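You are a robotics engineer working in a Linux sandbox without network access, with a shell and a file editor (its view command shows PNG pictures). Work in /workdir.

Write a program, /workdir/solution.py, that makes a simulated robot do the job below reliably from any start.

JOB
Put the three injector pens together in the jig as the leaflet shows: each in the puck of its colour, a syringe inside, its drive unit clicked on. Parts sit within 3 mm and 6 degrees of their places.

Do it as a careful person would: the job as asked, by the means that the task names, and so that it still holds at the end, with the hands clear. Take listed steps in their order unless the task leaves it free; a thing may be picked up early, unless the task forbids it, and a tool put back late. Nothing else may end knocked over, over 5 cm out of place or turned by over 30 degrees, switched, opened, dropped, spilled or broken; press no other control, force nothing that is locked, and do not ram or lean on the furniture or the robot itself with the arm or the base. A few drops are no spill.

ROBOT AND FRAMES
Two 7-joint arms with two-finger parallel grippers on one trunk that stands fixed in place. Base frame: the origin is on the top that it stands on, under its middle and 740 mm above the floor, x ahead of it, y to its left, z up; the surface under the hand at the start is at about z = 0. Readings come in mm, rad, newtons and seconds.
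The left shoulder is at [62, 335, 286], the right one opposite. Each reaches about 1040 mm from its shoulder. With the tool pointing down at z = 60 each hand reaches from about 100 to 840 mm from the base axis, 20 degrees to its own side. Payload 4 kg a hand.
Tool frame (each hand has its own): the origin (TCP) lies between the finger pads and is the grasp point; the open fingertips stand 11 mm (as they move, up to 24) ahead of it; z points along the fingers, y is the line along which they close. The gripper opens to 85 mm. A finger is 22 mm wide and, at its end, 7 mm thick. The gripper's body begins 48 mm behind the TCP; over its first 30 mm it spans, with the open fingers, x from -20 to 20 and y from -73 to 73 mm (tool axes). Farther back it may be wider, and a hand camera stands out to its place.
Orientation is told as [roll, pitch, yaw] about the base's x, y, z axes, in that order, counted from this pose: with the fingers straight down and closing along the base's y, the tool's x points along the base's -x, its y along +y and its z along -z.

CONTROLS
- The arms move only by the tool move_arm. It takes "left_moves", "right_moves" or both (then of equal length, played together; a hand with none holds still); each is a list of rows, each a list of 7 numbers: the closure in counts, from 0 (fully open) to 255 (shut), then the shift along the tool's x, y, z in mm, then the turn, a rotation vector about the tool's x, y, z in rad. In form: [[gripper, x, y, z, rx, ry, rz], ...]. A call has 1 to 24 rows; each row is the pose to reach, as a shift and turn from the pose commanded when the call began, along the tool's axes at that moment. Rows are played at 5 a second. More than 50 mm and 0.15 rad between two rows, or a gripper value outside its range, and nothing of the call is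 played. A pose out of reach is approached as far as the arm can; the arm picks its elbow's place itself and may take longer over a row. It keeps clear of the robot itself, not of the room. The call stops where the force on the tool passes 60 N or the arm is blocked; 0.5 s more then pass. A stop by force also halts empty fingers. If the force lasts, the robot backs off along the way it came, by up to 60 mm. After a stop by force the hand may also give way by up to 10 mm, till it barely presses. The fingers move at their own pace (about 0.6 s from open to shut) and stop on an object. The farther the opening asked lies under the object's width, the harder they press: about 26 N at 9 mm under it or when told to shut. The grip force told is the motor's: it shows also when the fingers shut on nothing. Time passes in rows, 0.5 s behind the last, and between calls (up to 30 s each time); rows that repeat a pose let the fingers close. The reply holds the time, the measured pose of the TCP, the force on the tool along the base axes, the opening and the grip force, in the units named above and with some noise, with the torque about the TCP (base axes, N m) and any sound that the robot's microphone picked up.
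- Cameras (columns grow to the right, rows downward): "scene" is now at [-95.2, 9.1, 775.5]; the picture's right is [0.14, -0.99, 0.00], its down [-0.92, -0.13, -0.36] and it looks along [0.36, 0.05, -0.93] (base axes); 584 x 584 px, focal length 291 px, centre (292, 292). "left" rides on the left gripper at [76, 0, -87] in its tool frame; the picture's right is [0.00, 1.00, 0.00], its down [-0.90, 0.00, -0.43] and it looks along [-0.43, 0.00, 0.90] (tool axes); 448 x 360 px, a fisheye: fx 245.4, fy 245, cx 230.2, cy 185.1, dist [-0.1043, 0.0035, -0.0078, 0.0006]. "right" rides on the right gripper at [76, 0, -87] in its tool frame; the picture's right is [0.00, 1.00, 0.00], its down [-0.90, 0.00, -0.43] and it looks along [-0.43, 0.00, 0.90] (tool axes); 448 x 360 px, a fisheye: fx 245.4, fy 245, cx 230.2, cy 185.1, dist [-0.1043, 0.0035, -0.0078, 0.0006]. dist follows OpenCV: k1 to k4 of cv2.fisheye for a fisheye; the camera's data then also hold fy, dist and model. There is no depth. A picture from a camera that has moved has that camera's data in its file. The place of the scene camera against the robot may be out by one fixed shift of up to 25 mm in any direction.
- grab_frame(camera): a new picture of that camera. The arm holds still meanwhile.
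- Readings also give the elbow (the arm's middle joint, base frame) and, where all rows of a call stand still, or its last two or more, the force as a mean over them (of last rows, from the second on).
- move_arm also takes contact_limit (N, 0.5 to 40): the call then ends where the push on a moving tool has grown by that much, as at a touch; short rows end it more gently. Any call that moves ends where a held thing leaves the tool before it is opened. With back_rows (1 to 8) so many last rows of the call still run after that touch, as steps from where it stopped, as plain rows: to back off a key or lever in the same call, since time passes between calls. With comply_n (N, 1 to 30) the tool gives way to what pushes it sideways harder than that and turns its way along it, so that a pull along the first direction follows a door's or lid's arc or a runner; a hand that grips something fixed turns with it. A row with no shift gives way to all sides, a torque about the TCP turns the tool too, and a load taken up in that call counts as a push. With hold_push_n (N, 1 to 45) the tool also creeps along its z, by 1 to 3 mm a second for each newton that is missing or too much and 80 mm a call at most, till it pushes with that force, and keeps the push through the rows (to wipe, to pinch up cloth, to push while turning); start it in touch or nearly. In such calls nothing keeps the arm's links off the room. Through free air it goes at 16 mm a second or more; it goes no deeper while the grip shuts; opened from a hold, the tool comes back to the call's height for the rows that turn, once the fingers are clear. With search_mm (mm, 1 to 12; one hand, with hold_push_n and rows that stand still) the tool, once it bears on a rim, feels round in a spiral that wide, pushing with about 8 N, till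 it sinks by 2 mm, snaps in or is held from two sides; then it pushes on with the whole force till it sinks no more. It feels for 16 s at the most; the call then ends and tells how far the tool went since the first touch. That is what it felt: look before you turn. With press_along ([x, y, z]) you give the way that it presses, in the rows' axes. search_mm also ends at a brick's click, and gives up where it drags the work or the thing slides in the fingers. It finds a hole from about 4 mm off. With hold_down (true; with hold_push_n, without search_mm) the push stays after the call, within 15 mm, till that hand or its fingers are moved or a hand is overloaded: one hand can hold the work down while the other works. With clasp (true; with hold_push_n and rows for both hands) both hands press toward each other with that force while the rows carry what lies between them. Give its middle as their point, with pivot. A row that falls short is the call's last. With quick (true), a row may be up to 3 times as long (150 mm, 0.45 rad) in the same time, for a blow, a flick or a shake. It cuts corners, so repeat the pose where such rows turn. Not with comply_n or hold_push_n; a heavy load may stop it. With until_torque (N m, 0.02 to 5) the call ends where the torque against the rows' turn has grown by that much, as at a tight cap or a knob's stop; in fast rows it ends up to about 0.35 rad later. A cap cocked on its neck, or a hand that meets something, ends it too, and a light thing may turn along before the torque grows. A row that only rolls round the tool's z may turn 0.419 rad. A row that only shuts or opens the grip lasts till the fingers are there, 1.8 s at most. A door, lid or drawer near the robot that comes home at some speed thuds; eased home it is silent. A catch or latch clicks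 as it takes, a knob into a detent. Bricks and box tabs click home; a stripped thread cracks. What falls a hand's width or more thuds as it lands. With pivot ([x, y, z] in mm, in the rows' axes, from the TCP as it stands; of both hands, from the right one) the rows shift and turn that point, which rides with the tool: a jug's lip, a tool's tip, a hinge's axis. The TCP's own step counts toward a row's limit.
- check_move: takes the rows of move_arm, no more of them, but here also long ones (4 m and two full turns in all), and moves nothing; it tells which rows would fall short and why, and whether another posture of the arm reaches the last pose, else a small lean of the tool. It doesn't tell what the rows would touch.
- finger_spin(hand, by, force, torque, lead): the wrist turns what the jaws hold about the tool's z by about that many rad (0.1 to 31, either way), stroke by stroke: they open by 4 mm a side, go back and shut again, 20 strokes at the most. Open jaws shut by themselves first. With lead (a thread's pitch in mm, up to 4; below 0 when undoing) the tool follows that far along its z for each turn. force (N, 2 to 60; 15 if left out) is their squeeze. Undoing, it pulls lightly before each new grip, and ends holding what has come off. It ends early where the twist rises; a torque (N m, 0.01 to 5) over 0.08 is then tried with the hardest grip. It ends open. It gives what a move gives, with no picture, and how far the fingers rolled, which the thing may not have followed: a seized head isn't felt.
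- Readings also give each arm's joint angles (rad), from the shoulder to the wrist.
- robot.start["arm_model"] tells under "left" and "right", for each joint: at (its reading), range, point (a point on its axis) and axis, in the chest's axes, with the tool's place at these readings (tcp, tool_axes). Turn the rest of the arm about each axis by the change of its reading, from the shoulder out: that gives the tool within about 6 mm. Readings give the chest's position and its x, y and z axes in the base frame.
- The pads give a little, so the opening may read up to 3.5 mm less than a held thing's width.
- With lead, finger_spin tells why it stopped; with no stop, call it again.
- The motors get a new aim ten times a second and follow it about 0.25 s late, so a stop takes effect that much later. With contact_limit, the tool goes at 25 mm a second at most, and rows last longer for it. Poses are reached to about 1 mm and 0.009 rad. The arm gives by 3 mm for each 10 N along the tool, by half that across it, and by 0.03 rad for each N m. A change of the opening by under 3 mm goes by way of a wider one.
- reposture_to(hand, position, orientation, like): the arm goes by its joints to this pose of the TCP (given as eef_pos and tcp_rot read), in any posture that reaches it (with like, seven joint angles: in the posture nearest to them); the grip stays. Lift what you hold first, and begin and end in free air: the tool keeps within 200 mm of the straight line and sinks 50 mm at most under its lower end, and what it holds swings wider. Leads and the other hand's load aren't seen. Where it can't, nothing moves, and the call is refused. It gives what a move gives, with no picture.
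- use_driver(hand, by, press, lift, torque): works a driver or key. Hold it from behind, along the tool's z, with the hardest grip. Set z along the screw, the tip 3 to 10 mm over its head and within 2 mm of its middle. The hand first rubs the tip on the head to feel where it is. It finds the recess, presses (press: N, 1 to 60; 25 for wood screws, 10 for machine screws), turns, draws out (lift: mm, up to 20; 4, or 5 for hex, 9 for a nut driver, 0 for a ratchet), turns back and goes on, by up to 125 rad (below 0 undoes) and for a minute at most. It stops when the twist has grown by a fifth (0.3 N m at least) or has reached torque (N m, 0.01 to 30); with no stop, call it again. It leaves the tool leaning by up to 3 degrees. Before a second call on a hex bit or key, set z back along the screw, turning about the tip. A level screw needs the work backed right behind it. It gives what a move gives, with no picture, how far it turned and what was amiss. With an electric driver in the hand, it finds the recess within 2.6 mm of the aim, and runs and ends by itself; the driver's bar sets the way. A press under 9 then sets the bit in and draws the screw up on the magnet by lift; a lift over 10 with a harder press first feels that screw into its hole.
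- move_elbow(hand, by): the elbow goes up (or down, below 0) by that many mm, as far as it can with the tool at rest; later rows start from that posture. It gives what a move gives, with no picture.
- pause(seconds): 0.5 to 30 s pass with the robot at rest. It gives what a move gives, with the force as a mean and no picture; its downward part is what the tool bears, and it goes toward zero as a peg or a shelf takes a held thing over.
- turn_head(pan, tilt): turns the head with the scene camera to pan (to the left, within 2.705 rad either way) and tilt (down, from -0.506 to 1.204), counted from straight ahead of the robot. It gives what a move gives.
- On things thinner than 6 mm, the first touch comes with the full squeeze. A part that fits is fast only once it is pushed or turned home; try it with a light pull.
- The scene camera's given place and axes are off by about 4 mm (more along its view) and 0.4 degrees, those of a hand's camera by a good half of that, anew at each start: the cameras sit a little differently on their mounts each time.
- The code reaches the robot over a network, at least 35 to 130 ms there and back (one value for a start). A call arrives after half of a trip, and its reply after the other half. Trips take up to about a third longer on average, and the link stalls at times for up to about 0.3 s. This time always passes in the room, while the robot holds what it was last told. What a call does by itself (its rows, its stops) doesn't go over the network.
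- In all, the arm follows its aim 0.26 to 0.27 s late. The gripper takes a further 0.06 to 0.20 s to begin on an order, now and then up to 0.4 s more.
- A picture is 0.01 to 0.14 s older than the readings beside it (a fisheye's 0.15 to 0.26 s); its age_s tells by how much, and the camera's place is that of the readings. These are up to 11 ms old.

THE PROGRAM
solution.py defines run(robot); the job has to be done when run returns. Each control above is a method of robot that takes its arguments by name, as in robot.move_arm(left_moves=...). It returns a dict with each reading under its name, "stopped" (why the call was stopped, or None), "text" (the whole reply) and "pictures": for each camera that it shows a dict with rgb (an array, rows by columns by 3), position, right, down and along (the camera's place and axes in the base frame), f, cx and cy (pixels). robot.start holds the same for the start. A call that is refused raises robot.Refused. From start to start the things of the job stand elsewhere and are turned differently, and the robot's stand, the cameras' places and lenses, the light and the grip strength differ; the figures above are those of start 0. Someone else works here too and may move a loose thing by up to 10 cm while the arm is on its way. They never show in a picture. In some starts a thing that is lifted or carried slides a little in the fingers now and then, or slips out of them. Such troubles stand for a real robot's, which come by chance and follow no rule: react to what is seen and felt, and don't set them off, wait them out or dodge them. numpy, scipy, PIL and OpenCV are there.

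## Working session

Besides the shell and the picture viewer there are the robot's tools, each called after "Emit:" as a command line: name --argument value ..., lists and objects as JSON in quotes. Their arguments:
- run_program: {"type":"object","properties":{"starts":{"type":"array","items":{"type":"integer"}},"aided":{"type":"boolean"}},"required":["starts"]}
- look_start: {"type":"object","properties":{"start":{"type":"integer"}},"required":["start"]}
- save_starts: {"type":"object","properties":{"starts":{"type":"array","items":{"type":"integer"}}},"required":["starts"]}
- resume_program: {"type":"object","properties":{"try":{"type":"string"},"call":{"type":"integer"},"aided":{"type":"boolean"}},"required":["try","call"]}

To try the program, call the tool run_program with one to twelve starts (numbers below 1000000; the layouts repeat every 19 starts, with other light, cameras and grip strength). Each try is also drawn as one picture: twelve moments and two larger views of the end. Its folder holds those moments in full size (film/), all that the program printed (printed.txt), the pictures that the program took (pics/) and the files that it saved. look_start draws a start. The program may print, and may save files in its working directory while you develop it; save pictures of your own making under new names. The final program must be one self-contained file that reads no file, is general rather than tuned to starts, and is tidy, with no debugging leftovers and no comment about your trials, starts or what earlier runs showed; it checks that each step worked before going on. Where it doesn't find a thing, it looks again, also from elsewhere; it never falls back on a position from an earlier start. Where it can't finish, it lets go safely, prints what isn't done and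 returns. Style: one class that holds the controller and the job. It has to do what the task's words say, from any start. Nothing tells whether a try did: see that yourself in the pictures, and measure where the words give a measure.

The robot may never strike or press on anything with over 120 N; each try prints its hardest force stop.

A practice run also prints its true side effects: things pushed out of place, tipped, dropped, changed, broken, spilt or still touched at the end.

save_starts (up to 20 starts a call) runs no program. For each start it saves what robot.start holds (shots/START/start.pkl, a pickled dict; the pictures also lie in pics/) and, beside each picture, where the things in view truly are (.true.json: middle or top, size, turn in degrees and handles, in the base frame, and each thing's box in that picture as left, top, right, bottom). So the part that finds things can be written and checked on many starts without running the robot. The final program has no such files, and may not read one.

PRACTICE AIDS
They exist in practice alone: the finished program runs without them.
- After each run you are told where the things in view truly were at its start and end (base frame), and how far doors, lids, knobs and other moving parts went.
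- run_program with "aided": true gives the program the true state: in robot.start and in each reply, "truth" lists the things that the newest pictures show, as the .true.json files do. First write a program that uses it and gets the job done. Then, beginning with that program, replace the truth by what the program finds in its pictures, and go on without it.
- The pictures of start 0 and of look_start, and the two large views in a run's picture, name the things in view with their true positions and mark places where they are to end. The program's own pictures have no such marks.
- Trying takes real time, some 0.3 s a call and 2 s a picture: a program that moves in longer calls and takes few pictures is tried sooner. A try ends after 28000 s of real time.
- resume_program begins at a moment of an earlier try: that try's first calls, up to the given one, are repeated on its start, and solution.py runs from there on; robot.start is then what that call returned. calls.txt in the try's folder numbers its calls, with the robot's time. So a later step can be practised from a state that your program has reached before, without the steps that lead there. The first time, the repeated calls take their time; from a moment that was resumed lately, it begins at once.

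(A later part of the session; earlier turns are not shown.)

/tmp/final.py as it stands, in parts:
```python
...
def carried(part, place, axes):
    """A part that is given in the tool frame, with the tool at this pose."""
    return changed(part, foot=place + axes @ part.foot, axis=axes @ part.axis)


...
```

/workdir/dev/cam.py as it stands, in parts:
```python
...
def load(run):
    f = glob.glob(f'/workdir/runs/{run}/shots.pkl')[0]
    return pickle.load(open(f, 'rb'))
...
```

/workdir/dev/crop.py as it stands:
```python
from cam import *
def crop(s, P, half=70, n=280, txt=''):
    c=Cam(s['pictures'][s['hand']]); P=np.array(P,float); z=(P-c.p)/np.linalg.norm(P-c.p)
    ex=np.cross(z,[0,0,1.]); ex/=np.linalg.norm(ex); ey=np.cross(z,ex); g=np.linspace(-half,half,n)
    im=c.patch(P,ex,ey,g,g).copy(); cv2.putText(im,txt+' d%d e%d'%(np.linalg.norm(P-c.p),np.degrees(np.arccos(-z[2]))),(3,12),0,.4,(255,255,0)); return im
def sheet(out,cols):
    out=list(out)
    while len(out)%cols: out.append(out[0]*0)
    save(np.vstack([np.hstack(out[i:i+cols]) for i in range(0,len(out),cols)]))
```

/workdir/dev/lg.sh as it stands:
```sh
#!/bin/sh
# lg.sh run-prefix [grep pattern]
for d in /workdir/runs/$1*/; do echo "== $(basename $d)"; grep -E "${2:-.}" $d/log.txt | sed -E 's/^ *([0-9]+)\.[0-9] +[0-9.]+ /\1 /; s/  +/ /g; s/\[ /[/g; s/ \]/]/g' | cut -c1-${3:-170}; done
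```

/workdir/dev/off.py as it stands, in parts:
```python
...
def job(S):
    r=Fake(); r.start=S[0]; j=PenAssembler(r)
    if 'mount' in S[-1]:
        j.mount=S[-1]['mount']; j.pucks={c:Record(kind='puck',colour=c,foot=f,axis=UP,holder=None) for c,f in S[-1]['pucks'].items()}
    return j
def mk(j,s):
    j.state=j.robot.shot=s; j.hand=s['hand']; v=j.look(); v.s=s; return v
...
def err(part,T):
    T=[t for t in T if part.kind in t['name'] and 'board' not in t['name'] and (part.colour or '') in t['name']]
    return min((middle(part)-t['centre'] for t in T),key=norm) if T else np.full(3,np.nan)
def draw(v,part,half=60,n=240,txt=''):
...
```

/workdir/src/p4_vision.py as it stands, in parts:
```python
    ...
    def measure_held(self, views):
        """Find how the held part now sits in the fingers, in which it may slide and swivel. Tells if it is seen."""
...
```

```bash
cd /workdir && cat dev/l2.sh; sed -E 's/^ *([0-9]+)\.[0-9] +[0-9.]+ /\1 /; s/  +/ /g; s/\[ /[/g; s/ \]/]/g' runs/032_start210/log.txt | awk '$1>=540 && $1<=1480' | grep -v find_parts | cut -c1-190; echo ======; sed -E 's/^ *([0-9]+)\.[0-9] +[0-9.]+ /\1 /; s/  +/ /g; s/\[ /[/g; s/ \]/]/g' runs/032_start214/log.txt | awk '$1>=350 && $1<=1600' | grep -v find_parts| cut -c1-190
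```

```text
#!/bin/sh
# l2.sh run from to [regex] [width]
/workdir/dev/lg.sh $1 "${4:-.}" 400 | awk -v a=$2 -v b=$3 '$1>=a && $1<=b' | sed -E "s/RuntimeError//; s/'travel', 'travel'/T/; s/'play', 'play'/P/; s/'//g; s/\.0\b//g; s/([0-9])\.( |\])/\1\2/g" | cut -c1-${5:-210}
542 r DROP <sy [362. 54.6 188.5] ax(0.00 -0.00 1.00) s0.42>
543 r MISHAP fit ('syringe',) teal RuntimeError('dropped on purpose') ['fit', 'line_up', 'view_of_rim', 'travel', 'travel', 'play']
593 r neck open True
593 r neck open True
636 r neck open True
636 r SURVEY #71-84 leaflet [530. -57.5] 2 wall 722.5 slabs [369. -49.8]-90 [297.5 210.]28 [400. -277.5]1 fitted 4
636 r sy 0.44 ok | odr 0.38 ok | tdr 0.38 ok | pdr 0.34 ok | sy 0.31 [493. -19. 6.] err[-1.1 -0.8 -0.] tilt 88/88 |
664 r inspect #86 <sy [492.9 -18.8 6.] ax(0.68 0.73 0.03) s0.31> <sy [493.1 -19. 6.] ax(0.69 0.72 0.03) s0.30> err[-0.9 -1. -0.] tilt 88/88
664 r PICK <sy [493.1 -19. 6.] ax(0.69 0.72 0.03) s0.30> left gap 25 cost 3.7 pitch -110 contact [5.9 0. 20.9] s 36 lean 22
685 r posture [-0.2 0.3 0.6 1.6 -0.2 1.3 -0.7] [380. -590. 295.]
695 l measure #87 <sy [493.8 -17.6 6.] ax(0.70 0.72 0.03) s0.29> d [0.4 1.6 0.] err[-0.2 0.4 -0.] tilt 88/88
700 l measure #88 <sy [493.7 -17.5 6.] ax(0.70 0.72 0.03) s0.31> d [-0.1 -0. 0.] err[-0.3 0.5 -0.] tilt 88/88
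709 l held #90 <sy [458.6 142.2 52.6] ax(0.36 0.93 -0.02) s0.32> dfoot [-0.5 1.7 -0.3] daxis [0.3 -1. 0.8] err[-0.4 0.2 -0.4] tilt 91/91 gap 10.9 
717 l set_down teal -> <sy [459.4 139.3 5.4] ax(0.36 0.93 -0.01)>
740 l inspect #93 <sy [459.4 139.3 5.4] ax(0.36 0.93 -0.01)> <sy [469.7 134. 6.] ax(0.41 0.91 0.03) s0.36> err[-1.3 -1. -0.] tilt 88/88
740 l PICK <sy [469.7 134. 6.] ax(0.41 0.91 0.03) s0.36> left gap 25 cost 4.9 pitch 42 contact [7.4 0. 21.] s 62 lean 46
757 l measure #94 <sy [469.7 133.9 6.] ax(0.41 0.91 0.03) s0.32> d [0. -0.1 -0.] err[-1.3 -1.1 -0.] tilt 88/88
761 l measure #95 <sy [469.7 133.8 6.] ax(0.41 0.91 0.03) s0.30> d [-0.1 -0.1 0.] err[-1.3 -1.2 -0.] tilt 88/88
774 l held #97 <sy [328.5 -73.2 182.] ax(-0.07 -0.03 1.00) s0.39> dfoot [2. -0.4 4.] daxis [-3.1 0.2 -2.6] err[1.5 0.8 -4.] tilt 4/1 gap 10.9 
774 l measure #97 <tsh [368.3 -50.2 55.] s0.31> d [-1.5 -0.3 0.] err[-1.7 -0.2 0.] tilt 0/0
797 l feed teal -> False foot [366.4 -49.9 101.8]
797 l put_syringe_in teal -> False foot [366.4 -49.9 101.8]
801 l held #99 <sy [329.7 -49.4 186.4] ax(-0.00 -0.01 1.00) s0.40> dfoot [0.7 -0.4 -0.9] daxis [-0.2 0.4 -0.2] err[1.7 0.6 -2.6] tilt 1/4 gap 10.9 
801 l measure #99 <tsh [369.6 -49.5 55.] s0.29> d [-0.1 0.4 0.] err[-0.4 0.5 0.] tilt 0/0
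821 l feed teal -> True foot [367.4 -48.8 83.9]
821 l held #100 <sy [366.5 -49.6 127.] ax(0.08 0.02 1.00) s0.36> dfoot [-1.5 1. -5.2] daxis [3.6 -0.8 3.1] err[2.5 0.4 -0.] tilt 5/11 gap 10.9 
837 l feed teal -> True foot [369.8 -50.5 55.4]
837 l put_syringe_in teal -> True foot [369.8 -50.5 55.4]
843 l measure #101 <tsh [367.4 -49.8 55.] s0.42> d [-2.3 0.1 0.] err[-2.6 0.2 0.] tilt 0/0
843 l neck open True
843 l confirm teal -> None
843 l MISHAP fit ('syringe',) teal RuntimeError('the syringe is not seen in its place') ['fit']
851 l posture [-0.1 0.3 0.7 1.6 -0.2 1.3 -0.6] [377.5 575.9 295.]
901 l posture [-0.2 0.3 0.7 1.6 -0.2 1.3 -0.7] [380. 590. 295.]
905 r posture [-0.2 0.3 0.6 1.6 -0.2 1.3 -0.6] [377.5 -575.9 295.]
941 r neck open True
975 r neck open True
975 r SURVEY #102-125 leaflet [532.5 -65.] 3 wall 722.5 slabs [369. -49.8]-90 [297.5 210.]28 [400. -277.5]1 fitted 4
975 r odr 0.42 ok | sy 0.41 ok | tdr 0.39 ok | pdr 0.35 ok | sy 0.35 [347. -68. 17.] err[43.5 13.3 6.9] tilt 85/80 |
1009 r MISHAP fit ('syringe',) teal RuntimeError('the syringe is not where it seemed to be') ['fit', 'fetch', 'advance', 'inspect', 'inspect']
1026 r posture [-0.1 0.2 0.6 1.7 -0.1 1.3 -0.7] [364. -558.4 295.]
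1080 l posture [-0.1 0.2 0.6 1.7 -0.1 1.3 -0.7] [364. 558.4 295.]
1115 l neck open True
1153 l neck open True
1153 l SURVEY #128-151 leaflet [532.5 -62.5] 2 wall 720.0 slabs [369. -49.8]-90 [297.5 210.]28 [400. -277.5]1 fitted 4
1153 l odr 0.43 ok | sy 0.43 ok | tdr 0.40 ok | pdr 0.37 ok | sy 0.32 [347. -69. 17.] err[43.1 12.3 7.5] tilt 84/80 |
1191 l MISHAP fit ('syringe',) teal RuntimeError('the syringe is not where it seemed to be') ['fit', 'fetch', 'advance', 'inspect', 'inspect']
1257 l posture [-0.1 0.3 0.7 1.6 -0.2 1.3 -0.6] [380. 590. 295.]
1298 r neck open True
1338 r neck open True
1338 r SURVEY #154-177 leaflet [532.5 -65.] 3 wall 722.5 slabs [369. -49.8]-90 [297.5 210.]28 [400. -277.5]-1 fitted 4
1338 r odr 0.43 ok | sy 0.40 ok | tdr 0.39 ok | pdr 0.33 ok | sy 0.32 [304. -81. 10.] err[0.4 0.1 0.2] tilt 87/80 |
1338 r PICK <sy [341.7 274.3 52.] s0.40> right gap 35 cost 3.4 pitch -15 contact [0. 0. 7.] s 79 lean 15
1347 r measure #177 <sy [342.5 275.5 52.] s0.41> d [0.7 1.2 0.] err[-0.5 0.5 0.] tilt 0/0
1351 r measure #178 <sy [342.5 275.6 52.] s0.44> d [0. 0.1 0.] err[-0.5 0.6 0.] tilt 0/0
1360 r held #180 <sy [368. -50.6 184.6] ax(0.01 0.01 1.00) s0.37> dfoot [-0.7 -0.6 0.2] daxis [0.4 0.5 -0.1] err[-0. 0.4 -0.4] tilt 1/1 gap 14.0 
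1360 r measure #180 <tsh [369.9 -49.4 55.] s0.42> d [1.1 0.6 0.] err[-0.1 0.6 0.] tilt 0/0
1367 r feed teal -> True foot [369.4 -48.5 83.7]
1367 r held #181 <sy [369.3 -47.9 123.8] ax(-0.00 -0.02 1.00) s0.39> dfoot [1.5 0.1 -0.5] daxis [-1.3 -0.1 0.4] err[0.3 1.1 -0.2] tilt 1/0 gap 14.0 
1373 r feed teal -> True foot [370.4 -48.5 43.3]
1373 r put_syringe_in teal -> True foot [370.4 -48.5 43.3]
1378 r measure #182 <tsh [369.8 -50. 55.] s0.37> d [1. -0. 0.] err[-0.2 -0. 0.] tilt 0/0
1378 r neck open False
1378 r confirm teal -> <sy [368.9 -49.6 62.]>
1394 r inspect #185 <sy [304.4 -80.9 10.2] ax(0.96 0.27 0.05) s0.32> <sy [303.9 -80.6 10.8] ax(0.95 0.26 0.18) s0.31> err[-0.1 0.4 0.8] tilt 80/80
1394 r PICK <sy [303.9 -80.6 10.8] ax(0.95 0.26 0.18) s0.31> left gap 25 cost 5.0 pitch -70 contact [-5.9 0. 20.9] s 36 lean 10
1425 l measure #186 <sy [302.8 -81.1 8.6] ax(0.94 0.24 0.22) s0.33> d [-1. 0.1 -3.9] err[-1.2 -0.1 -1.4] tilt 77/80
1429 l measure #187 <sy [302.8 -81. 8.7] ax(0.94 0.24 0.23) s0.33> d [0.2 0.2 -0.3] err[-1.2 -0. -1.3] tilt 77/80
1440 l held #189 <sy [431.1 141.9 51.] ax(0.35 0.93 -0.11) s0.35> dfoot [0.3 1.6 -4.2] daxis [-1.8 -0.5 5.8] err[-0.9 -0.1 -2.] tilt 96/93 gap 10.6 
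1449 l set_down purple -> <sy [428.6 140.4 5.9] ax(0.35 0.93 -0.11)>
1471 l inspect #192 <sy [428.6 140.4 5.9] ax(0.35 0.93 -0.11)> <sy [434.6 136.6 6.] ax(0.37 0.93 0.03) s0.33> err[-1.4 -1.4 -0.] tilt 88/88
1471 l PICK <sy [434.6 136.6 6.] ax(0.37 0.93 0.03) s0.33> left gap 25 cost 1.5 pitch 42 contact [7.4 0. 21.] s 50 lean 46
======
350 r DROP <sy [174.9 238.6 166.9] ax(0.00 0.00 1.00) s0.35>
351 r >> heard: thud, thud
351 r MISHAP fit ('syringe',) orange RuntimeError('dropped on purpose') ['fit', 'line_up', 'view_of_rim', 'travel', 'travel', 'play']
400 r neck open True
400 r neck open True
439 r neck open True
439 r SURVEY #49-62 leaflet [387.5 0.] 0 wall 577.5 slabs [221.2 -0.2]-90 [235. 240.]7 [220. -195.]-1 fitted 3
439 r sy 0.41 ok | odr 0.41 ok | sy 0.40 ok | tdr 0.38 ok | pdr 0.36 ok | sy 0.30 [201. 180. 22.] err[0.9 -0.9 4.9] tilt 77/90 |
475 r inspect #64 <sy [200.9 180.1 21.9] ax(0.51 -0.83 0.23) s0.30> <sy [200.9 180.1 21.8] ax(0.50 -0.86 0.14) s0.27> err[0.9 -0.9 4.8] tilt 82/90
475 r PICK <sy [200.9 180.1 21.8] ax(0.50 -0.86 0.14) s0.27> right gap 25 cost 8.7 pitch 52 contact [7.8 0. 20.5] s 62 lean 31
493 r measure #65 <sy [201. 180. 23.9] ax(0.50 -0.85 0.13) s0.24> d [0. -0.1 2.3] err[1. -1. 6.9] tilt 82/90
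497 r measure #66 <sy [201.1 180.1 23.9] ax(0.50 -0.86 0.12) s0.22> d [0.1 0.2 0.6] err[1.1 -0.9 6.9] tilt 83/90
502 r MISHAP fit ('syringe',) orange RuntimeError('the fingers did not close on the syringe') ['fit', 'fetch', 'advance', 'pick']
515 r posture [-0.1 0.2 0.8 1.7 -0.2 1.3 -0.8] [367.2 -564.1 295.]
570 r posture [-0.2 0.3 0.7 1.6 -0.2 1.3 -0.6] [380. -590. 295.]
612 l neck open True
634 l posture [-0.2 0.3 0.6 1.6 -0.2 1.3 -0.7] [380. 590. 295.]
657 r neck open True
657 r SURVEY #67-90 leaflet [387.5 0.] 0 wall 572.5 slabs [221.2 -0.2]-90 [235. 240.]7 [220. -195.]-1 fitted 3
657 r odr 0.48 ok | sy 0.43 ok | tdr 0.42 ok | sy 0.41 ok | pdr 0.38 ok | sy 0.30 [200. 176. 22.] err[0.2 0.4 4.6] tilt 85/91 |
688 r inspect #92 <sy [200.2 176.4 21.6] ax(0.41 -0.91 0.08) s0.30> <sy [200.1 176.5 21.4] ax(0.41 -0.91 0.10) s0.29> err[0.1 0.5 4.4] tilt 84/91
688 r PICK <sy [200.1 176.5 21.4] ax(0.41 -0.91 0.10) s0.29> right gap 25 cost 10.9 pitch 52 contact [7.8 0. 20.5] s 50 lean 34
705 r measure #93 <sy [200.4 175.4 20.6] ax(0.40 -0.92 0.02) s0.27> d [0.8 -0.7 2.4] err[0.4 -0.6 3.6] tilt 89/91
709 r measure #94 <sy [199.7 176.6 19.1] ax(0.39 -0.92 -0.02) s0.27> d [-0.6 1.4 -0.1] err[-0.3 0.6 2.1] tilt 91/91
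730 r held #96 <sy [222.4 28. 181.2] ax(-0.08 0.06 1.00) s0.39> dfoot [-5.7 -0. -2.4] daxis [3.3 0.4 4.7] err[2.4 -1. -3.8] tilt 6/1 gap 10.9 
736 r held #98 <sy [220.5 84.5 185.1] ax(-0.00 -0.00 1.00) s0.36> dfoot [0. 0.2 0.1] daxis [-0. -0.3 -0.1] err[2.5 -0.5 -3.9] tilt 0/6 gap 10.3 
736 r measure #98 <osh [220.7 85.3 55.] s0.34> d [0.2 0.4 0.] err[0.7 -0.7 0.] tilt 0/0
758 r feed orange -> False foot [222.1 84.7 101.]
758 r put_syringe_in orange -> False foot [222.1 84.7 101.]
762 r held #100 <sy [221.3 85.2 185.] ax(0.01 -0.01 1.00) s0.38> dfoot [0.5 0.5 0.8] daxis [-0.6 -0.5 -0.9] err[3.3 -0.8 -4.] tilt 1/8 gap 10.3 
762 r measure #100 <osh [220.1 86.1 55.] s0.31> d [-0.4 1.2 0.] err[0.1 1.1 0.] tilt 0/0
773 r feed orange -> True foot [219. 85.2 84.8]
773 r held #101 <sy [218.1 85.5 125.2] ax(0.05 -0.03 1.00) s0.36> dfoot [2.2 -0.3 2.5] daxis [-1.9 0.1 -2.8] err[2.1 -0.5 -3.8] tilt 3/9 gap 10.3 
776 r feed orange -> True foot [219.7 86.6 71.2]
776 r put_syringe_in orange -> True foot [219.7 86.6 71.2]
778 r >> heard: thud
783 r measure #102 <osh [220.2 85.3 55.] s0.34> d [-0.2 0.4 0.] err[0.2 0.3 0.] tilt 0/0
783 r neck open True
783 r confirm orange -> None
783 r MISHAP fit ('syringe',) orange RuntimeError('the syringe is not seen in its place') ['fit']
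797 r posture [0.1 0.3 0.9 1.7 -0.2 1.3 -1.] [373.3 -557.2 295.]
852 l posture [-0.1 0.2 0.7 1.7 -0.1 1.3 -1.1] [373.3 557.2 295.]
889 l neck open True
932 l posture [0.6 0.2 -0.8 2.4 0.2 0.6 1.7] [117.2 100.9 137.2]
932 l neck open True
932 l SURVEY #103-126 leaflet [387.5 0.] 0 wall 577.5 slabs [221.2 -0.2]-90 [235. 240.]7 [222.5 -195.]-1 fitted 3
932 l odr 0.48 ok | tdr 0.42 ok | sy 0.41 ok | sy 0.39 [101. 104. 6.] err[2. -0.5 -0.] tilt 88/88 | sy 0.39 ok | pdr 0.38 ok |
975 r inspect #128 <sy [101. 104.5 6.] ax(-1.00 -0.09 0.03) s0.39> <sy [100.4 104.6 6.] ax(-1.00 -0.09 0.03) s0.32> err[1.4 -0.4 -0.] tilt 88/88
975 r PICK <sy [100.4 104.6 6.] ax(-1.00 -0.09 0.03) s0.32> left gap 25 cost 8.7 pitch -110 contact [5.9 0. 20.9] s 62 lean 22
998 r posture [-0.1 0.3 0.8 1.6 -0.2 1.3 -0.6] [380. -590. 295.]
1004 l measure #129 <sy [100.2 104.4 6.] ax(-1.00 -0.09 0.03) s0.35> d [-0.2 -0.3 -0.] err[1.2 -0.6 -0.] tilt 88/88
1008 l measure #130 <sy [100.1 104.2 6.] ax(-1.00 -0.09 0.03) s0.37> d [-0.1 -0.2 -0.] err[1.1 -0.8 -0.] tilt 88/88
1020 l held #132 <sy [415.8 333.9 50.7] ax(-0.35 -0.94 0.00) s0.41> dfoot [-0.9 1.4 -0.2] daxis [0.1 -0.5 0.2] err[1.8 -0.1 0.7] tilt 90/89 gap 10.5 
1028 l set_down orange -> <sy [415.7 333.3 7.2] ax(-0.35 -0.94 -0.00)>
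1046 l inspect #135 <sy [415.7 333.3 7.2] ax(-0.35 -0.94 -0.00)> <sy [416. 334.1 6.] ax(-0.34 -0.94 0.03) s0.33> err[1. 1.1 -0.] tilt 88/88
1046 l PICK <sy [416. 334.1 6.] ax(-0.34 -0.94 0.03) s0.33> left gap 25 cost 1.1 pitch -110 contact [5.9 0. 20.9] s 50 lean 22
1064 l measure #136 <sy [415.9 333.4 6.] ax(-0.34 -0.94 0.03) s0.33> d [-0.1 -0.7 -0.] err[0.9 0.4 -0.] tilt 88/88
1068 l measure #137 <sy [415.9 333.3 6.] ax(-0.33 -0.94 0.03) s0.34> d [-0. -0.1 0.] err[0.9 0.3 -0.] tilt 88/88
1081 l held #139 <sy [369.4 396.1 50.8] ax(-0.51 0.86 0.01) s0.41> dfoot [0.2 -1.1 0.] daxis [-0. 0.5 -0.1] err[0.4 0.1 -0.2] tilt 90/89 gap 10.1 
1090 l set_down orange -> <sy [370.9 394.4 7.4] ax(-0.50 0.86 -0.00)>
1113 l inspect #142 <sy [370.9 394.4 7.4] ax(-0.50 0.86 -0.00)> <sy [371.9 393. 6.] ax(-0.50 0.86 0.03) s0.33> err[1.9 -2. -0.] tilt 88/88
1113 l PICK <sy [371.9 393. 6.] ax(-0.50 0.86 0.03) s0.33> left gap 25 cost 1.2 pitch 52 contact [7.8 0. 20.5] s 50 lean 36
1131 l measure #143 <sy [372.1 393.2 6.] ax(-0.50 0.86 0.03) s0.33> d [0.2 0.2 0.] err[2.1 -1.8 -0.] tilt 88/88
1136 l measure #144 <sy [372.1 393.1 6.] ax(-0.50 0.86 0.03) s0.33> d [-0. -0.1 -0.] err[2.1 -1.9 -0.] tilt 88/88
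1144 l held #146 <sy [430.3 334.8 51.1] ax(-0.34 0.94 0.00) s0.19> dfoot [-0.5 -0.3 0.2] daxis [-0.1 0.6 -0.2] err[1.3 -2.2 0.1] tilt 90/90 gap 10.4 
1153 l set_down orange -> <sy [431.1 334.7 7.2] ax(-0.33 0.94 0.00)>
1170 l inspect #149 <sy [431.1 334.7 7.2] ax(-0.33 0.94 0.00)> <sy [431.5 335.5 6.] ax(-0.35 0.94 0.03) s0.33> err[1.5 -1.5 -0.] tilt 88/88
1170 l PICK <sy [431.5 335.5 6.] ax(-0.35 0.94 0.03) s0.33> left gap 25 cost 1.0 pitch 52 contact [7.8 0. 20.5] s 50 lean 36
1190 l measure #150 <sy [431.9 335.6 6.] ax(-0.34 0.94 0.03) s0.31> d [-0. -0. -0.] err[1.9 -1.4 -0.] tilt 88/88
1194 l measure #151 <sy [431.9 335.5 6.] ax(-0.34 0.94 0.03) s0.32> d [0. -0.1 -0.] err[1.9 -1.5 -0.] tilt 88/88
1204 l held #153 <sy [325.3 395. 51.9] ax(0.19 0.98 0.00) s0.25> dfoot [-0.2 -0.4 -0.1] daxis [-0.1 1.1 -0.1] err[0.3 -2. 0.9] tilt 90/89 gap 10.5 
1212 l set_down orange -> <sy [324.9 394.8 7.] ax(0.19 0.98 0.00)>
1230 l inspect #156 <sy [324.9 394.8 7.] ax(0.19 0.98 0.00)> <sy [326.2 395.8 6.] ax(0.17 0.99 0.03) s0.32> err[1.2 -1.2 -0.] tilt 88/88
1230 l PICK <sy [326.2 395.8 6.] ax(0.17 0.99 0.03) s0.32> left gap 25 cost 1.0 pitch 52 contact [7.8 0. 20.5] s 50 lean 36
1248 l measure #157 <sy [326.4 395.3 6.] ax(0.16 0.99 0.03) s0.30> d [0.4 -0.6 0.] err[1.4 -1.7 -0.] tilt 88/88
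1252 l measure #158 <sy [326.5 395.3 6.] ax(0.16 0.99 0.03) s0.31> d [-0. -0. 0.] err[1.5 -1.7 -0.] tilt 88/88
1262 l held #160 <sy [430.1 379.3 51.3] ax(-0.49 0.87 0.00) s0.19> dfoot [-1. -0.2 0.3] daxis [-0.1 0.5 -0.2] err[1.1 -1.7 1.3] tilt 90/90 gap 10.5 
1270 l set_down orange -> <sy [431. 380. 7.6] ax(-0.49 0.87 0.00)>
1290 l inspect #163 <sy [431. 380. 7.6] ax(-0.49 0.87 0.00)> <sy [431.7 380.5 6.] ax(-0.51 0.86 0.03) s0.35> err[1.7 -0.5 -0.] tilt 88/88
1290 l PICK <sy [431.7 380.5 6.] ax(-0.51 0.86 0.03) s0.35> left gap 25 cost 1.0 pitch 52 contact [7.8 0. 20.5] s 50 lean 36
1308 l measure #164 <sy [432. 380.2 6.] ax(-0.50 0.86 0.03) s0.33> d [0.2 -0.3 -0.] err[2. -0.8 -0.] tilt 88/88
1312 l measure #165 <sy [432.1 380.2 6.] ax(-0.50 0.86 0.03) s0.33> d [-0. -0.1 -0.] err[2.1 -0.8 -0.] tilt 88/88
1322 l held #167 <sy [461.3 304.3 52.1] ax(0.00 1.00 0.01) s0.19> dfoot [-0.7 -0.1 0.4] daxis [-0.1 0.4 -0.2] err[0.3 -2.7 0.1] tilt 90/90 gap 10.5 
1330 l set_down orange -> <sy [460.4 304.2 7.5] ax(0.01 1.00 0.01)>
1348 l inspect #170 <sy [460.4 304.2 7.5] ax(0.01 1.00 0.01)> <sy [461.6 305.8 6.] ax(-0.01 1.00 0.03) s0.32> err[1.6 -1.2 -0.] tilt 88/88
1348 l PICK <sy [461.6 305.8 6.] ax(-0.01 1.00 0.03) s0.32> left gap 25 cost 1.1 pitch 52 contact [7.8 0. 20.5] s 50 lean 36
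1367 l measure #171 <sy [462.1 305.7 6.] ax(-0.00 1.00 0.03) s0.30> d [-0.1 -0.2 -0.] err[2.1 -1.3 -0.] tilt 88/88
1371 l measure #172 <sy [462. 305.6 6.] ax(-0.00 1.00 0.03) s0.30> d [-0. -0.1 -0.] err[2. -1.4 -0.] tilt 88/88
1381 l held #174 <sy [384.3 333.7 51.4] ax(0.35 0.94 0.00) s0.18> dfoot [-1.3 -0. 0.5] daxis [-0.1 0.4 -0.2] err[-0.7 -2.3 0.4] tilt 90/89 gap 10.5 
1390 l set_down orange -> <sy [385.3 333.2 6.9] ax(0.35 0.94 0.01)>
1390 l MISHAP fit ('syringe',) orange RuntimeError('no grip found that puts the syringe in') ['fit', 'fetch']
1453 r posture [-0.1 0.2 0.7 1.7 -0.2 1.3 -0.5] [377.8 -549.6 295.]
1489 r neck open True
1523 r posture [-0.1 0.3 0.8 1.6 -0.2 1.3 -0.6] [380. -590. 295.]
1540 l neck open True
1540 l SURVEY #175-198 leaflet [387.5 -2.5] 1 wall 575.0 slabs [221.2 -0.2]-90 [235. 240.]7 [220. -195.]-1 fitted 3
1540 l odr 0.47 ok | sy 0.41 ok | tdr 0.41 ok | sy 0.40 ok | pdr 0.39 ok | sy 0.35 [387. 335. 6.] err[0.8 -1. -0.] tilt 88/88 |
1540 l PICK <sy [230.2 276.2 52.] s0.40> left gap 35 cost 2.8 pitch -30 contact [0. 0. 7.] s 79 lean 30
1550 l measure #198 <sy [230.2 275.9 52.] s0.37> d [-0. -0.3 0.] err[1.2 -0.1 0.] tilt 0/0
1554 l measure #199 <sy [229.7 276. 52.] s0.30> d [-0.5 0.2 0.] err[0.7 0. 0.] tilt 0/0
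1563 l held #201 <sy [220.2 84.5 184.6] ax(0.00 0.01 1.00) s0.39> dfoot [-0. 0.7 0.8] daxis [0.2 -0.5 -0.1] err[0.2 -0.5 -0.4] tilt 1/1 gap 14.0 
1563 l measure #201 <osh [220.1 85. 55.] s0.38> d [-0.7 0.6 0.] err[0.1 -0. 0.] tilt 0/0
1569 l feed orange -> True foot [219.6 84.8 85.6]
1569 l held #202 <sy [219.5 85. 125.6] ax(0.00 0.00 1.00) s0.34> dfoot [-0.1 -0.1 0.1] daxis [0. -0.2 -0.] err[0.5 -0. -0.4] tilt 0/1 gap 14.0 
1575 l feed orange -> True foot [220.3 85.4 42.6]
1575 l put_syringe_in orange -> True foot [220.3 85.4 42.6]
1580 l measure #203 <osh [220.6 85.4 55.] s0.30> d [-0.2 1. 0.] err[0.6 0.4 0.] tilt 0/0
1580 l neck open False
1580 l confirm orange -> <sy [221.3 84.8 62.]>
```

```bash
cd /workdir && cat dev/off.py; ls dev; for r in 026 030 031 032; do dev/lg.sh $r 'held .*<sy.*gap 1[01]\.|PICK <sy.* ax|put_syringe_in|confirm .*(None|<sy)' 200 | awk '/^==/{h=$0} /PICK/{p=$0; n=0; sub(/.*gap/,"gap",p)} /held/{ if ($0 ~ /ax\([^ ]* [^ ]* (1.00|0.9.)\)/) { if(n==0) print h, p; n++; s=$0; sub(/<sy.*\) s/,"s",s); print "     ", s} } /put_syr/{ if(n>0) print "      ", $3,$6} /confirm/{ if(n>0) print "      ", $3,$6; n=0}' | cut -c1-140; done | head -230
```

```text
"""offline harness on recorded shots"""
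from crop import *
import time, os, types
exec(''.join(open(f).read() for f in sorted(glob.glob('/workdir/src/p[0-6]_*.py'))))
np.set_printoptions(precision=1,suppress=True,linewidth=190)
class Fake:
    Refused=ValueError
    def grab_frame(s,camera): return s.shot
def job(S):
    r=Fake(); r.start=S[0]; j=PenAssembler(r)
    if 'mount' in S[-1]:
        j.mount=S[-1]['mount']; j.pucks={c:Record(kind='puck',colour=c,foot=f,axis=UP,holder=None) for c,f in S[-1]['pucks'].items()}
    return j
def mk(j,s):
    j.state=j.robot.shot=s; j.hand=s['hand']; v=j.look(); v.s=s; return v
def show(v):
    return f"<{(v.colour or '')[:1]}{v.kind[:2]} {middle(v).round(1)}" + ('' if v.axis[2] == 1 else f" ax({v.axis[0]:.2f} {v.axis[1]:.2f} {v.axis[2]:.2f})") + (f" s{v.score:.2f}>" if hasattr(v, 'score') else '>')
def err(part,T):
    T=[t for t in T if part.kind in t['name'] and 'board' not in t['name'] and (part.colour or '') in t['name']]
    return min((middle(part)-t['centre'] for t in T),key=norm) if T else np.full(3,np.nan)
def draw(v,part,half=60,n=240,txt=''):
    P=middle(part); z=unit(P-v.place); ex=unit(np.cross(z,UP)); ey=np.cross(z,ex); g=np.linspace(-half,half,n)
    im=sample(v.image,project(v,P+g[None,:,None]*ex+g[:,None,None]*ey)); im=np.uint8(np.clip(im[...,:3]*(110,125,140)*(.6+.4*im[...,3:]),0,255)).copy()
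    m=OUTLINE[part.kind]; t=v.place-part.foot; ab=t@part.axis; f=unit(t-ab*part.axis); Q=part.foot+m.points@np.array([f,np.cross(part.axis,f),part.axis])
    Q=Q[(m.ends*(ab-m.points[:,2])>=0)&(m.points[:,2]>=HIDDEN[part.holder])]; d=Q-v.place; Q=v.place+d*(norm(P-v.place)/(d@z))[:,None]-P
    for x,y in zip(Q@ex,Q@ey):
        x,y=int(round((x+half)/2/half*(n-1))),int(round((y+half)/2/half*(n-1)))
        if 0<=x<n-1 and 0<=y<n-1: im[y:y+2,x:x+2]=(255,255,0)
    cv2.putText(im,txt,(3,12),0,.4,(255,255,0)); return im
a1.py
a2.py
axes.pkl
base.py
c1.py
c2.py
cal0.npy
cam.py
crop.py
ds.py
e1.py
e2.py
e3.py
e4.py
e5.py
e6.py
e7.py
e8.py
e9.py
ed.py
f1.py
f2.py
fit1.py
g1.py
g2.py
g3.py
g4.py
g5.py
g6.py
g7.py
g8.py
h1.py
h2.py
h3.py
kin.py
l2.sh
lg.sh
lines.py
mk.sh
mont.py
mounts.pkl
n1.py
n10.py
n11.py
n2.py
n3.py
n4.py
n5.py
n6.py
n7.py
n8.py
n9.py
off.py
q.py
src_old
src_v2
src_v3
src_v4
src_v5
src_v6
src_v7
t1.py
t2.py
t3.py
t4.py
tr.py
tr2.py
tr3.py
tr4.py
u1.py
u2.py
u3.py
u4.py
u5.py
u6.py
u7.py
u8.py
u9.py
v0.py
v1.py
v10.py
v11.py
v12.py
v13.py
v14.py
v15.py
v2.py
v3.py
v4.py
v5.py
v6.py
v7.py
v8.py
v9.py
ver.py
vt.py
w1.py
w2.py
wrap.py
x_chk.py
x_drop.py
x_odd.py
x_tmp.py
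== 026_start126 gap 25 cost 2.0 pitch 42 contact [7.4 0. 21.] s 50 lean 46
      848 l held #110 s0.32> dfoot [0.2 -0.5 -0.5] daxis [0.4 -0.2 0.4] err[0.1 -0.8 -2.2] tilt 1/0 gap 10.6 
      855 l held #111 s0.30> dfoot [1.1 2.2 -0.8] daxis [-0.2 -1.6 -0.2] err[-0.8 0.4 -0.5] tilt 2/0 gap 10.6 
       put_syringe_in True
       confirm <sy
== 026_start129 gap 25 cost 3.3 pitch 42 contact [7.4 0. 21.] s 50 lean 46
      1559 l held #213 s0.26> dfoot [-0.3 -0.2 0.5] daxis [-0.1 1. -0.1] err[-0.3 0.6 -1.1] tilt 1/1 gap 10.4 
      1566 l held #214 s0.26> dfoot [-4.2 -1.6 0.7] daxis [1.6 1.2 1.5] err[0.8 0.9 -4.8] tilt 3/1 gap 10.4 
       put_syringe_in True
       confirm <sy
== 026_start130 gap 25 cost 1.7 pitch 42 contact [7.4 0. 21.] s 50 lean 46
      865 l held #112 s0.32> dfoot [-0.8 0.7 -0.1] daxis [0.4 0.1 0.4] err[-0.5 0.3 -0.6] tilt 0/1 gap 10.2 
      870 l held #113 s0.29> dfoot [-0.3 -3.1 -0.1] daxis [0.1 2.6 0.1] err[1.3 -0.3 -1.1] tilt 3/1 gap 10.2 
       put_syringe_in True
       confirm <sy
== 026_start131 gap 18 cost 16.3 pitch 42 contact [8.5 0. 22.] s 50 lean 47
      1157 r held #152 s0.41> dfoot [0. -0. -0.1] daxis [0.1 0.2 0.1] err[-0.4 0.3 -0.2] tilt 0/1 gap 10.2 
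      1162 r held #153 s0.38> dfoot [0.4 0.3 0.1] daxis [0. -0.3 0.] err[-0.5 0.4 -0.] tilt 0/1 gap 10.2 
       put_syringe_in True
       confirm <sy
== 026_start132 gap 25 cost 12.5 pitch 52 contact [7.8 0. 20.5] s 50 lean 36
      1359 l held #185 s0.43> dfoot [-0.8 -0.1 0.3] daxis [-0.1 0.8 -0.1] err[0.3 1.1 -3.3] tilt 1/0 gap 10.5 
      1365 l held #186 s0.40> dfoot [-0.4 -2. -0.] daxis [0.1 1.8 0.3] err[0.9 0.5 -3.5] tilt 2/1 gap 10.5 
       put_syringe_in True
       confirm <sy
== 026_start133 gap 25 cost 4.9 pitch 52 contact [7.8 0. 20.5] s 50 lean 50
      776 l held #103 s0.42> dfoot [3.9 1.5 1.6] daxis [-2.2 -2.2 -2.6] err[0.6 -0.1 0.2] tilt 4/5 gap 10.9 
      784 l held #104 s0.40> dfoot [0.9 0.1 0.5] daxis [-0.5 -0.1 -0.6] err[-0.2 -0.2 0.2] tilt 1/1 gap 10.9 
       put_syringe_in True
       confirm <sy
== 026_start140 gap 25 cost 2.9 pitch 42 contact [7.4 0. 21.] s 50 lean 46
      1683 l held #224 s0.40> dfoot [0.1 0.3 0.] daxis [0.2 0. 0.2] err[0.7 -0.2 0.8] tilt 1/1 gap 10.5 
      1688 l held #225 s0.36> dfoot [-0.7 -1.2 -0.7] daxis [0.5 1.3 0.4] err[-0.1 0.1 0.3] tilt 2/1 gap 10.5 
       put_syringe_in True
       confirm <sy
== 026_start142 gap 25 cost 8.7 pitch 42 contact [7.4 0. 21.] s 50 lean 46
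      1296 l held #151 s0.39> dfoot [-0.8 -0.2 -0.2] daxis [0.4 -0.5 0.4] err[-0.8 0.4 -1.1] tilt 1/1 gap 10.4 
      1302 l held #152 s0.38> dfoot [-1. 0.1 0.1] daxis [0.5 -0.4 0.5] err[-1.4 -0.1 -2.3] tilt 1/1 gap 10.4 
       put_syringe_in True
       confirm <sy
== 026_start143 gap 25 cost 1.4 pitch 42 contact [7.4 0. 21.] s 50 lean 46
      668 l held #92 s0.29> dfoot [-0.1 0.8 0.1] daxis [-0.1 -1.1 -0.1] err[0.2 0.4 0.3] tilt 1/1 gap 10.5 
      673 l held #93 s0.26> dfoot [-2.4 0.4 -0.4] daxis [1.5 0. 1.3] err[1.2 2. -1.4] tilt 2/1 gap 10.5 
       put_syringe_in True
       confirm <sy
== 030_start173 gap 25 cost 4.4 pitch 42 contact [7.4 0. 21.] s 50 lean 46
      711 r held #92 s0.41> dfoot [-0.2 0. 0.] daxis [-0.2 0.1 -0.1] err[-0.1 -0. -1.1] tilt 0/1 gap 10.5 
      716 r held #93 s0.38> dfoot [-2.2 0.7 -0.4] daxis [1.2 -0.7 1.1] err[-0.6 0.9 -3.3] tilt 2/1 gap 10.5 
       put_syringe_in True
       confirm <sy
== 030_start176 gap 25 cost 3.8 pitch 42 contact [7.4 0. 21.] s 50 lean 46
      727 l held #92 s0.31> dfoot [-3.7 -1.8 1.1] daxis [0.8 2.3 0.8] err[0.9 0.7 -3.1] tilt 3/0 gap 10.8 
      734 l held #93 s0.30> dfoot [1.3 0.8 -1.7] daxis [-0.4 -0.6 -0.4] err[1.6 0.8 -1.4] tilt 1/3 gap 10.8 
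       put_syringe_in True
       confirm <sy
== 030_start177 gap 25 cost 5.1 pitch 42 contact [7.4 0. 21.] s 50 lean 46
      589 l held #81 s0.42> dfoot [-0. -0.2 -0.4] daxis [0.5 0.2 0.4] err[-0.2 0.5 -1.6] tilt 1/1 gap 10.1 
      595 l held #82 s0.39> dfoot [-0.2 1. -0.6] daxis [0.3 -1. 0.2] err[-0.3 -0.3 0.3] tilt 1/1 gap 10.1 
       put_syringe_in True
       confirm <sy
== 030_start179 gap 25 cost 3.9 pitch 42 contact [7.4 0. 21.] s 50 lean 46
      801 l held #109 s0.38> dfoot [-1. 0.1 -0.7] daxis [0.7 0.2 0.7] err[-0.1 0.8 -1.7] tilt 1/1 gap 10.7 
      810 l held #110 s0.34> dfoot [-1.2 -1.1 -1.1] daxis [0.9 1. 0.9] err[0.8 1.2 -1.5] tilt 1/1 gap 10.7 
       put_syringe_in True
       confirm <sy
== 030_start184 gap 25 cost 4.5 pitch 42 contact [7.4 0. 21.] s 50 lean 46
      1262 l held #153 s0.26> dfoot [3.4 0.2 2.8] daxis [-3.6 0.5 -3.] err[-0.8 0.1 0.] tilt 5/1 gap 10.9 
      1266 l held #155 s0.37> dfoot [-0.2 0.6 0.2] daxis [-0. -0.6 -0.] err[-1.7 -0.1 0.] tilt 1/4 gap 10.9 
       put_syringe_in False
      1293 l held #157 s0.36> dfoot [2. -0.4 -1.] daxis [-0.2 -0.3 -0.2] err[-1.4 -1.8 1.6] tilt 1/6 gap 10.9 
      1316 l held #158 s0.29> dfoot [3.3 -0.7 -9.7] daxis [3.2 1.3 2.6] err[-2.3 -2.3 10.6] tilt 4/12 gap 10.9 
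       put_syringe_in False
      1342 l held #160 s0.38> dfoot [-15.7 0.3 -2.1] daxis [9.8 0.2 9.4] err[0.9 0.4 -7.8] tilt 14/13 gap 10.4 
      1347 l held #162 s0.44> dfoot [0.3 -0.2 -0.3] daxis [-0. 0.3 -0.1] err[-0.7 0.1 -7.7] tilt 0/1 gap 10.4 
      1353 l held #163 s0.40> dfoot [1.1 -0.4 -0.7] daxis [-0.4 0.4 -0.5] err[-0.2 0.2 -6.] tilt 1/1 gap 10.4 
       put_syringe_in True
       confirm <sy
== 030_start185 gap 25 cost 5.4 pitch 52 contact [7.8 0. 20.5] s 50 lean 36
      592 l held #85 s0.41> dfoot [0.3 0.3 -0.1] daxis [0.2 -0.9 0.2] err[0.3 -1. -0.6] tilt 1/0 gap 10.3 
      598 l held #86 s0.46> dfoot [-0.1 0.4 0.2] daxis [0.1 -0.4 0.1] err[0.1 0. -0.4] tilt 1/1 gap 10.3 
       put_syringe_in True
       confirm <sy
== 031_start175 gap 25 cost 11.8 pitch 52 contact [7.8 0. 20.5] s 62 lean 36
      1194 l held #143 s0.33> dfoot [10.3 0.3 10.1] daxis [-9.5 -0.5 -9.6] err[-6.6 -5.8 -4.4] tilt 13/27 gap 10.1 
      1198 l held #145 s0.30> dfoot [-0.2 -0.4 -0.1] daxis [0. 0.3 0.] err[-7.5 -6.9 -1.8] tilt 0/14 gap 10.1 
      1203 l held #146 s0.31> dfoot [0.1 -1.3 -0.5] daxis [-0. 1.5 0.] err[-8.2 -5.8 -1.2] tilt 1/14 gap 10.1 
       put_syringe_in True
       confirm None
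== 031_start181 gap 25 cost 4.1 pitch 52 contact [7.8 0. 20.5] s 50 lean 36
      768 l held #93 s0.43> dfoot [-0.3 0.2 0.] daxis [-0.1 -0.5 -0.1] err[-0.6 0.3 -3.6] tilt 1/0 gap 10.3 
      774 l held #94 s0.45> dfoot [0.4 -1.1 0.] daxis [-0.2 0.8 -0.2] err[-0.9 0.8 -2.9] tilt 1/1 gap 10.3 
       put_syringe_in True
       confirm <sy
== 031_start183 gap 25 cost 7.6 pitch 42 contact [7.4 0. 21.] s 50 lean 46
      1166 r held #156 s0.31> dfoot [-1. 0.1 -0.1] daxis [0.2 0. 0.2] err[1. -0.6 -0.2] tilt 0/0 gap 10.2 
      1172 r held #157 s0.24> dfoot [-3. 1.5 1.3] daxis [0.8 -1.6 0.8] err[1.5 -0.4 -3.3] tilt 2/0 gap 10.2 
       put_syringe_in True
       confirm <sy
== 031_start187 gap 25 cost 5.6 pitch 42 contact [7.4 0. 21.] s 50 lean 46
      1607 l held #221 s0.32> dfoot [-0.7 0.2 0.] daxis [0.1 -0.2 0.1] err[-0.1 0.1 -1.4] tilt 0/1 gap 10.8 
      1615 l held #222 s0.34> dfoot [-1.1 0.1 0.2] daxis [0.3 0.2 0.3] err[-0.1 0.3 -2.2] tilt 0/1 gap 10.8 
       put_syringe_in True
       confirm <sy
== 031_start188 gap 25 cost 11.0 pitch 52 contact [7.8 0. 20.5] s 62 lean 36
      698 l held #92 s0.42> dfoot [-0.7 -0.7 -0.1] daxis [0.1 -0.1 0.1] err[-1.4 0. -3.3] tilt 0/0 gap 10.7 
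      704 l held #93 s0.44> dfoot [-0.3 -0.3 -0.8] daxis [0.4 0. 0.5] err[-1.5 -0. -3.3] tilt 1/0 gap 10.7 
       put_syringe_in True
       confirm <sy
== 031_start189 gap 25 cost 3.3 pitch 52 contact [7.8 0. 20.5] s 50 lean 36
      869 l held #123 s0.41> dfoot [1.4 0.5 -0.8] daxis [0.3 -0.6 0.4] err[-0.9 -0.5 -0.3] tilt 1/1 gap 10.4 
      877 l held #124 s0.38> dfoot [-1.1 0.6 1.3] daxis [0.1 -0.4 0.1] err[-0.5 0.1 -0.3] tilt 1/1 gap 10.4 
       put_syringe_in True
       confirm <sy
== 031_start190 gap 25 cost 4.3 pitch 42 contact [7.4 0. 21.] s 50 lean 46
      810 l held #103 s0.32> dfoot [0. -0.1 -0.1] daxis [0.2 -0.4 0.1] err[1.7 0.9 -0.4] tilt 0/1 gap 10.5 
      818 l held #104 s0.28> dfoot [-1.4 -1.5 1.4] daxis [0. 1.7 0.] err[2.4 1. -2.5] tilt 2/1 gap 10.5 
       put_syringe_in True
       confirm <sy
== 031_start193 gap 25 cost 2.8 pitch 42 contact [7.4 0. 21.] s 50 lean 46
      961 r held #117 s0.38> dfoot [-0.8 0.2 -0.3] daxis [0.1 0. 0.1] err[-0.8 -0.3 -2.4] tilt 0/1 gap 10.4 
      968 r held #118 s0.37> dfoot [-0. 0.3 -1.] daxis [0.3 -0.1 0.3] err[-1.2 0.2 -1.1] tilt 0/1 gap 10.4 
       put_syringe_in True
       confirm <sy
== 031_start197 gap 25 cost 3.4 pitch 42 contact [7.4 0. 21.] s 50 lean 46
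      869 l held #108 s0.38> dfoot [-1. 0.9 -0.1] daxis [0.3 -1.5 0.3] err[0.1 0.4 -1.6] tilt 2/1 gap 10.4 
      874 l held #109 s0.30> dfoot [-1.3 0.8 -0.1] daxis [0.4 -0.6 0.4] err[1.2 1.3 -1.9] tilt 1/1 gap 10.4 
       put_syringe_in True
       confirm <sy
== 031_start199 gap 25 cost 5.3 pitch 42 contact [7.4 0. 21.] s 50 lean 46
      1196 l held #149 s0.35> dfoot [-0.6 0.5 0.2] daxis [-0.3 -1.3 -0.3] err[0.3 -0.3 -1.4] tilt 1/1 gap 10.4 
      1201 l held #150 s0.25> dfoot [-0.4 0.5 -0.6] daxis [0.5 -0.1 0.4] err[0.9 0.9 -0.9] tilt 1/2 gap 10.4 
       put_syringe_in True
       confirm <sy
== 032_start210 gap 25 cost 4.9 pitch 42 contact [7.4 0. 21.] s 62 lean 46
      774 l held #97 s0.39> dfoot [2. -0.4 4.] daxis [-3.1 0.2 -2.6] err[1.5 0.8 -4.] tilt 4/1 gap 10.9 
       put_syringe_in False
      801 l held #99 s0.40> dfoot [0.7 -0.4 -0.9] daxis [-0.2 0.4 -0.2] err[1.7 0.6 -2.6] tilt 1/4 gap 10.9 
      821 l held #100 s0.36> dfoot [-1.5 1. -5.2] daxis [3.6 -0.8 3.1] err[2.5 0.4 -0.] tilt 5/11 gap 10.9 
       put_syringe_in True
       confirm None
== 032_start210 gap 25 cost 1.5 pitch 42 contact [7.4 0. 21.] s 50 lean 46
      1507 l held #196 s0.39> dfoot [-3.4 -0.3 1.8] daxis [0.4 0.4 0.3] err[-0.9 0.2 -5.6] tilt 1/1 gap 10.7 
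      1514 l held #197 s0.40> dfoot [0.3 0.9 -1.3] daxis [0.1 -0.5 0.1] err[-1.7 -0.5 -4.1] tilt 0/1 gap 10.7 
       put_syringe_in True
       confirm <sy
== 032_start211 gap 25 cost 2.7 pitch 42 contact [7.4 0. 21.] s 50 lean 46
      801 l held #106 s0.40> dfoot [-0.8 -0.2 -0.2] daxis [0.2 0.7 0.2] err[-0.4 -0.3 -1.9] tilt 1/1 gap 10.8 
      808 l held #107 s0.37> dfoot [-3. 0.2 0.3] daxis [1.2 -0.2 1.1] err[-0.8 -1.2 -3.4] tilt 2/1 gap 10.8 
       put_syringe_in True
       confirm <sy
== 032_start212 gap 25 cost 4.4 pitch 42 contact [7.4 0. 21.] s 50 lean 46
      1247 l held #149 s0.41> dfoot [-4.8 0.3 2.] daxis [1.2 0.1 1.2] err[0.4 1.1 -5.5] tilt 2/0 gap 10.5 
      1255 l held #150 s0.39> dfoot [0.4 -0.1 -1.9] daxis [0.3 -0.1 0.3] err[0.6 1.8 -3.7] tilt 0/2 gap 10.5 
       put_syringe_in True
       confirm <sy
== 032_start213 gap 25 cost 13.0 pitch 42 contact [8.5 0. 22.] s 62 lean 46
      677 r held #93 s0.31> dfoot [-0.9 -0.8 -0.7] daxis [0.4 0.9 0.3] err[1. 0.3 -1.8] tilt 1/1 gap 10.8 
      683 r held #94 s0.28> dfoot [-1.2 -2.5 -0.1] daxis [0.6 2. 0.6] err[0. -1.5 -2.3] tilt 2/1 gap 10.8 
       put_syringe_in True
       confirm <sy
== 032_start214 gap 25 cost 10.9 pitch 52 contact [7.8 0. 20.5] s 50 lean 34
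      730 r held #96 s0.39> dfoot [-5.7 -0. -2.4] daxis [3.3 0.4 4.7] err[2.4 -1. -3.8] tilt 6/1 gap 10.9 
      736 r held #98 s0.36> dfoot [0. 0.2 0.1] daxis [-0. -0.3 -0.1] err[2.5 -0.5 -3.9] tilt 0/6 gap 10.3 
       put_syringe_in False
      762 r held #100 s0.38> dfoot [0.5 0.5 0.8] daxis [-0.6 -0.5 -0.9] err[3.3 -0.8 -4.] tilt 1/8 gap 10.3 
      773 r held #101 s0.36> dfoot [2.2 -0.3 2.5] daxis [-1.9 0.1 -2.8] err[2.1 -0.5 -3.8] tilt 3/9 gap 10.3 
       put_syringe_in True
       confirm None
== 032_start214 gap 25 cost 3.7 pitch 42 contact [7.4 0. 21.] s 50 lean 46
      1644 l held #210 s0.22> dfoot [-1.3 0.1 0.3] daxis [-0.2 -0.4 -0.2] err[0.8 0.8 -1.4] tilt 0/1 gap 10.4 
      1654 l held #211 s0.30> dfoot [-5.3 -0.2 1.7] daxis [1.9 0.1 1.8] err[1.6 1.1 -6.5] tilt 3/1 gap 10.4 
       put_syringe_in True
       confirm <sy
== 032_start215 gap 25 cost 5.2 pitch 42 contact [7.4 0. 21.] s 62 lean 41
      926 r held #110 s0.26> dfoot [-0.3 -0.3 -0.1] daxis [0. -0. 0.] err[0.2 -0.9 0.2] tilt 0/0 gap 10.3 
      933 r held #111 s0.24> dfoot [3.1 -0.8 2.] daxis [-2.3 0.7 -1.9] err[-1.4 -0.4 0.5] tilt 3/0 gap 10.3 
       put_syringe_in True
       confirm <sy
== 032_start217 gap 25 cost 6.7 pitch 42 contact [7.4 0. 21.] s 50 lean 46
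      1053 l held #130 s0.33> dfoot [-0.7 0.3 -0.] daxis [0.3 0.1 0.3] err[-0.1 0.2 -1.6] tilt 0/1 gap 10.4 
      1059 l held #131 s0.32> dfoot [0.6 -1.1 1.5] daxis [-1.1 1. -0.9] err[0.6 0.6 -0.7] tilt 2/1 gap 10.4 
       put_syringe_in True
       confirm <sy
== 032_start218 gap 25 cost 4.3 pitch 42 contact [7.4 0. 21.] s 50 lean 46
      1095 l held #128 s0.26> dfoot [-0.6 0.7 0.3] daxis [0. -1.1 0.1] err[0.3 0.3 1.] tilt 1/0 gap 10.1 
      1105 l held #129 s0.30> dfoot [-1.8 1.8 1.3] daxis [0.4 -1.6 0.4] err[-0.2 0.9 -1.5] tilt 2/1 gap 10.1 
       put_syringe_in True
       confirm <sy
```

```bash
cd /workdir && cat dev/crop.py; cat > dev/n12.py <<'P'
from off import *
import pickle
rows=[]
for run,k in (('032_start210',97),('032_start214',96),('030_start184',153),('032_start212',149)):
    S=pickle.load(open(f'/workdir/runs/{run}/shots.pkl','rb')); j=job(S)
    V=[mk(j,S[i]) for i in (k-1,k)]
    j.held=Record(**S[k]['held']); j.hand=S[k]['hand']; h0=j.held
    j.measure_held(V); h1=j.held
    tiles=[]
    for v in V:
        for h,t in ((h0,'prior'),(h1,'fit')):
            p=carried(h,*v.hand)
            tiles.append(draw(v,p,half=45,n=330,txt=t))
    print(run,'firm',h0.firm,'prior err',err(carried(h0,*V[1].hand),S[k]['truth']),'fit err',err(carried(h1,*V[1].hand),S[k]['truth']),h1.score)
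    rows.append(np.hstack(tiles))
cv2.imwrite('/tmp/a.png',np.vstack(rows)[...,::-1])
P
cd dev && python n12.py
```

```text
from cam import *
def crop(s, P, half=70, n=280, txt=''):
    c=Cam(s['pictures'][s['hand']]); P=np.array(P,float); z=(P-c.p)/np.linalg.norm(P-c.p)
    ex=np.cross(z,[0,0,1.]); ex/=np.linalg.norm(ex); ey=np.cross(z,ex); g=np.linspace(-half,half,n)
    im=c.patch(P,ex,ey,g,g).copy(); cv2.putText(im,txt+' d%d e%d'%(np.linalg.norm(P-c.p),np.degrees(np.arccos(-z[2]))),(3,12),0,.4,(255,255,0)); return im
def sheet(out,cols):
    out=list(out)
    while len(out)%cols: out.append(out[0]*0)
    save(np.vstack([np.hstack(out[i:i+cols]) for i in range(0,len(out),cols)]))
032_start210 firm True prior err [ 0.3  0.1 -2.3] fit err [ 1.2  1.5 -4.4] 0.40318832709956737
032_start214 firm False prior err [ 1.1 -0.6 -0.7] fit err [ 2.4 -1.  -3.9] 0.3944613742090856
030_start184 firm True prior err [ 0.4  0.2 -0.1] fit err [-0.7  0.2  0.1] 0.2588702325942642
032_start212 firm True prior err [ 0.2 -0.  -0.8] fit err [ 0.4  1.1 -5.5] 0.406711666600866
```

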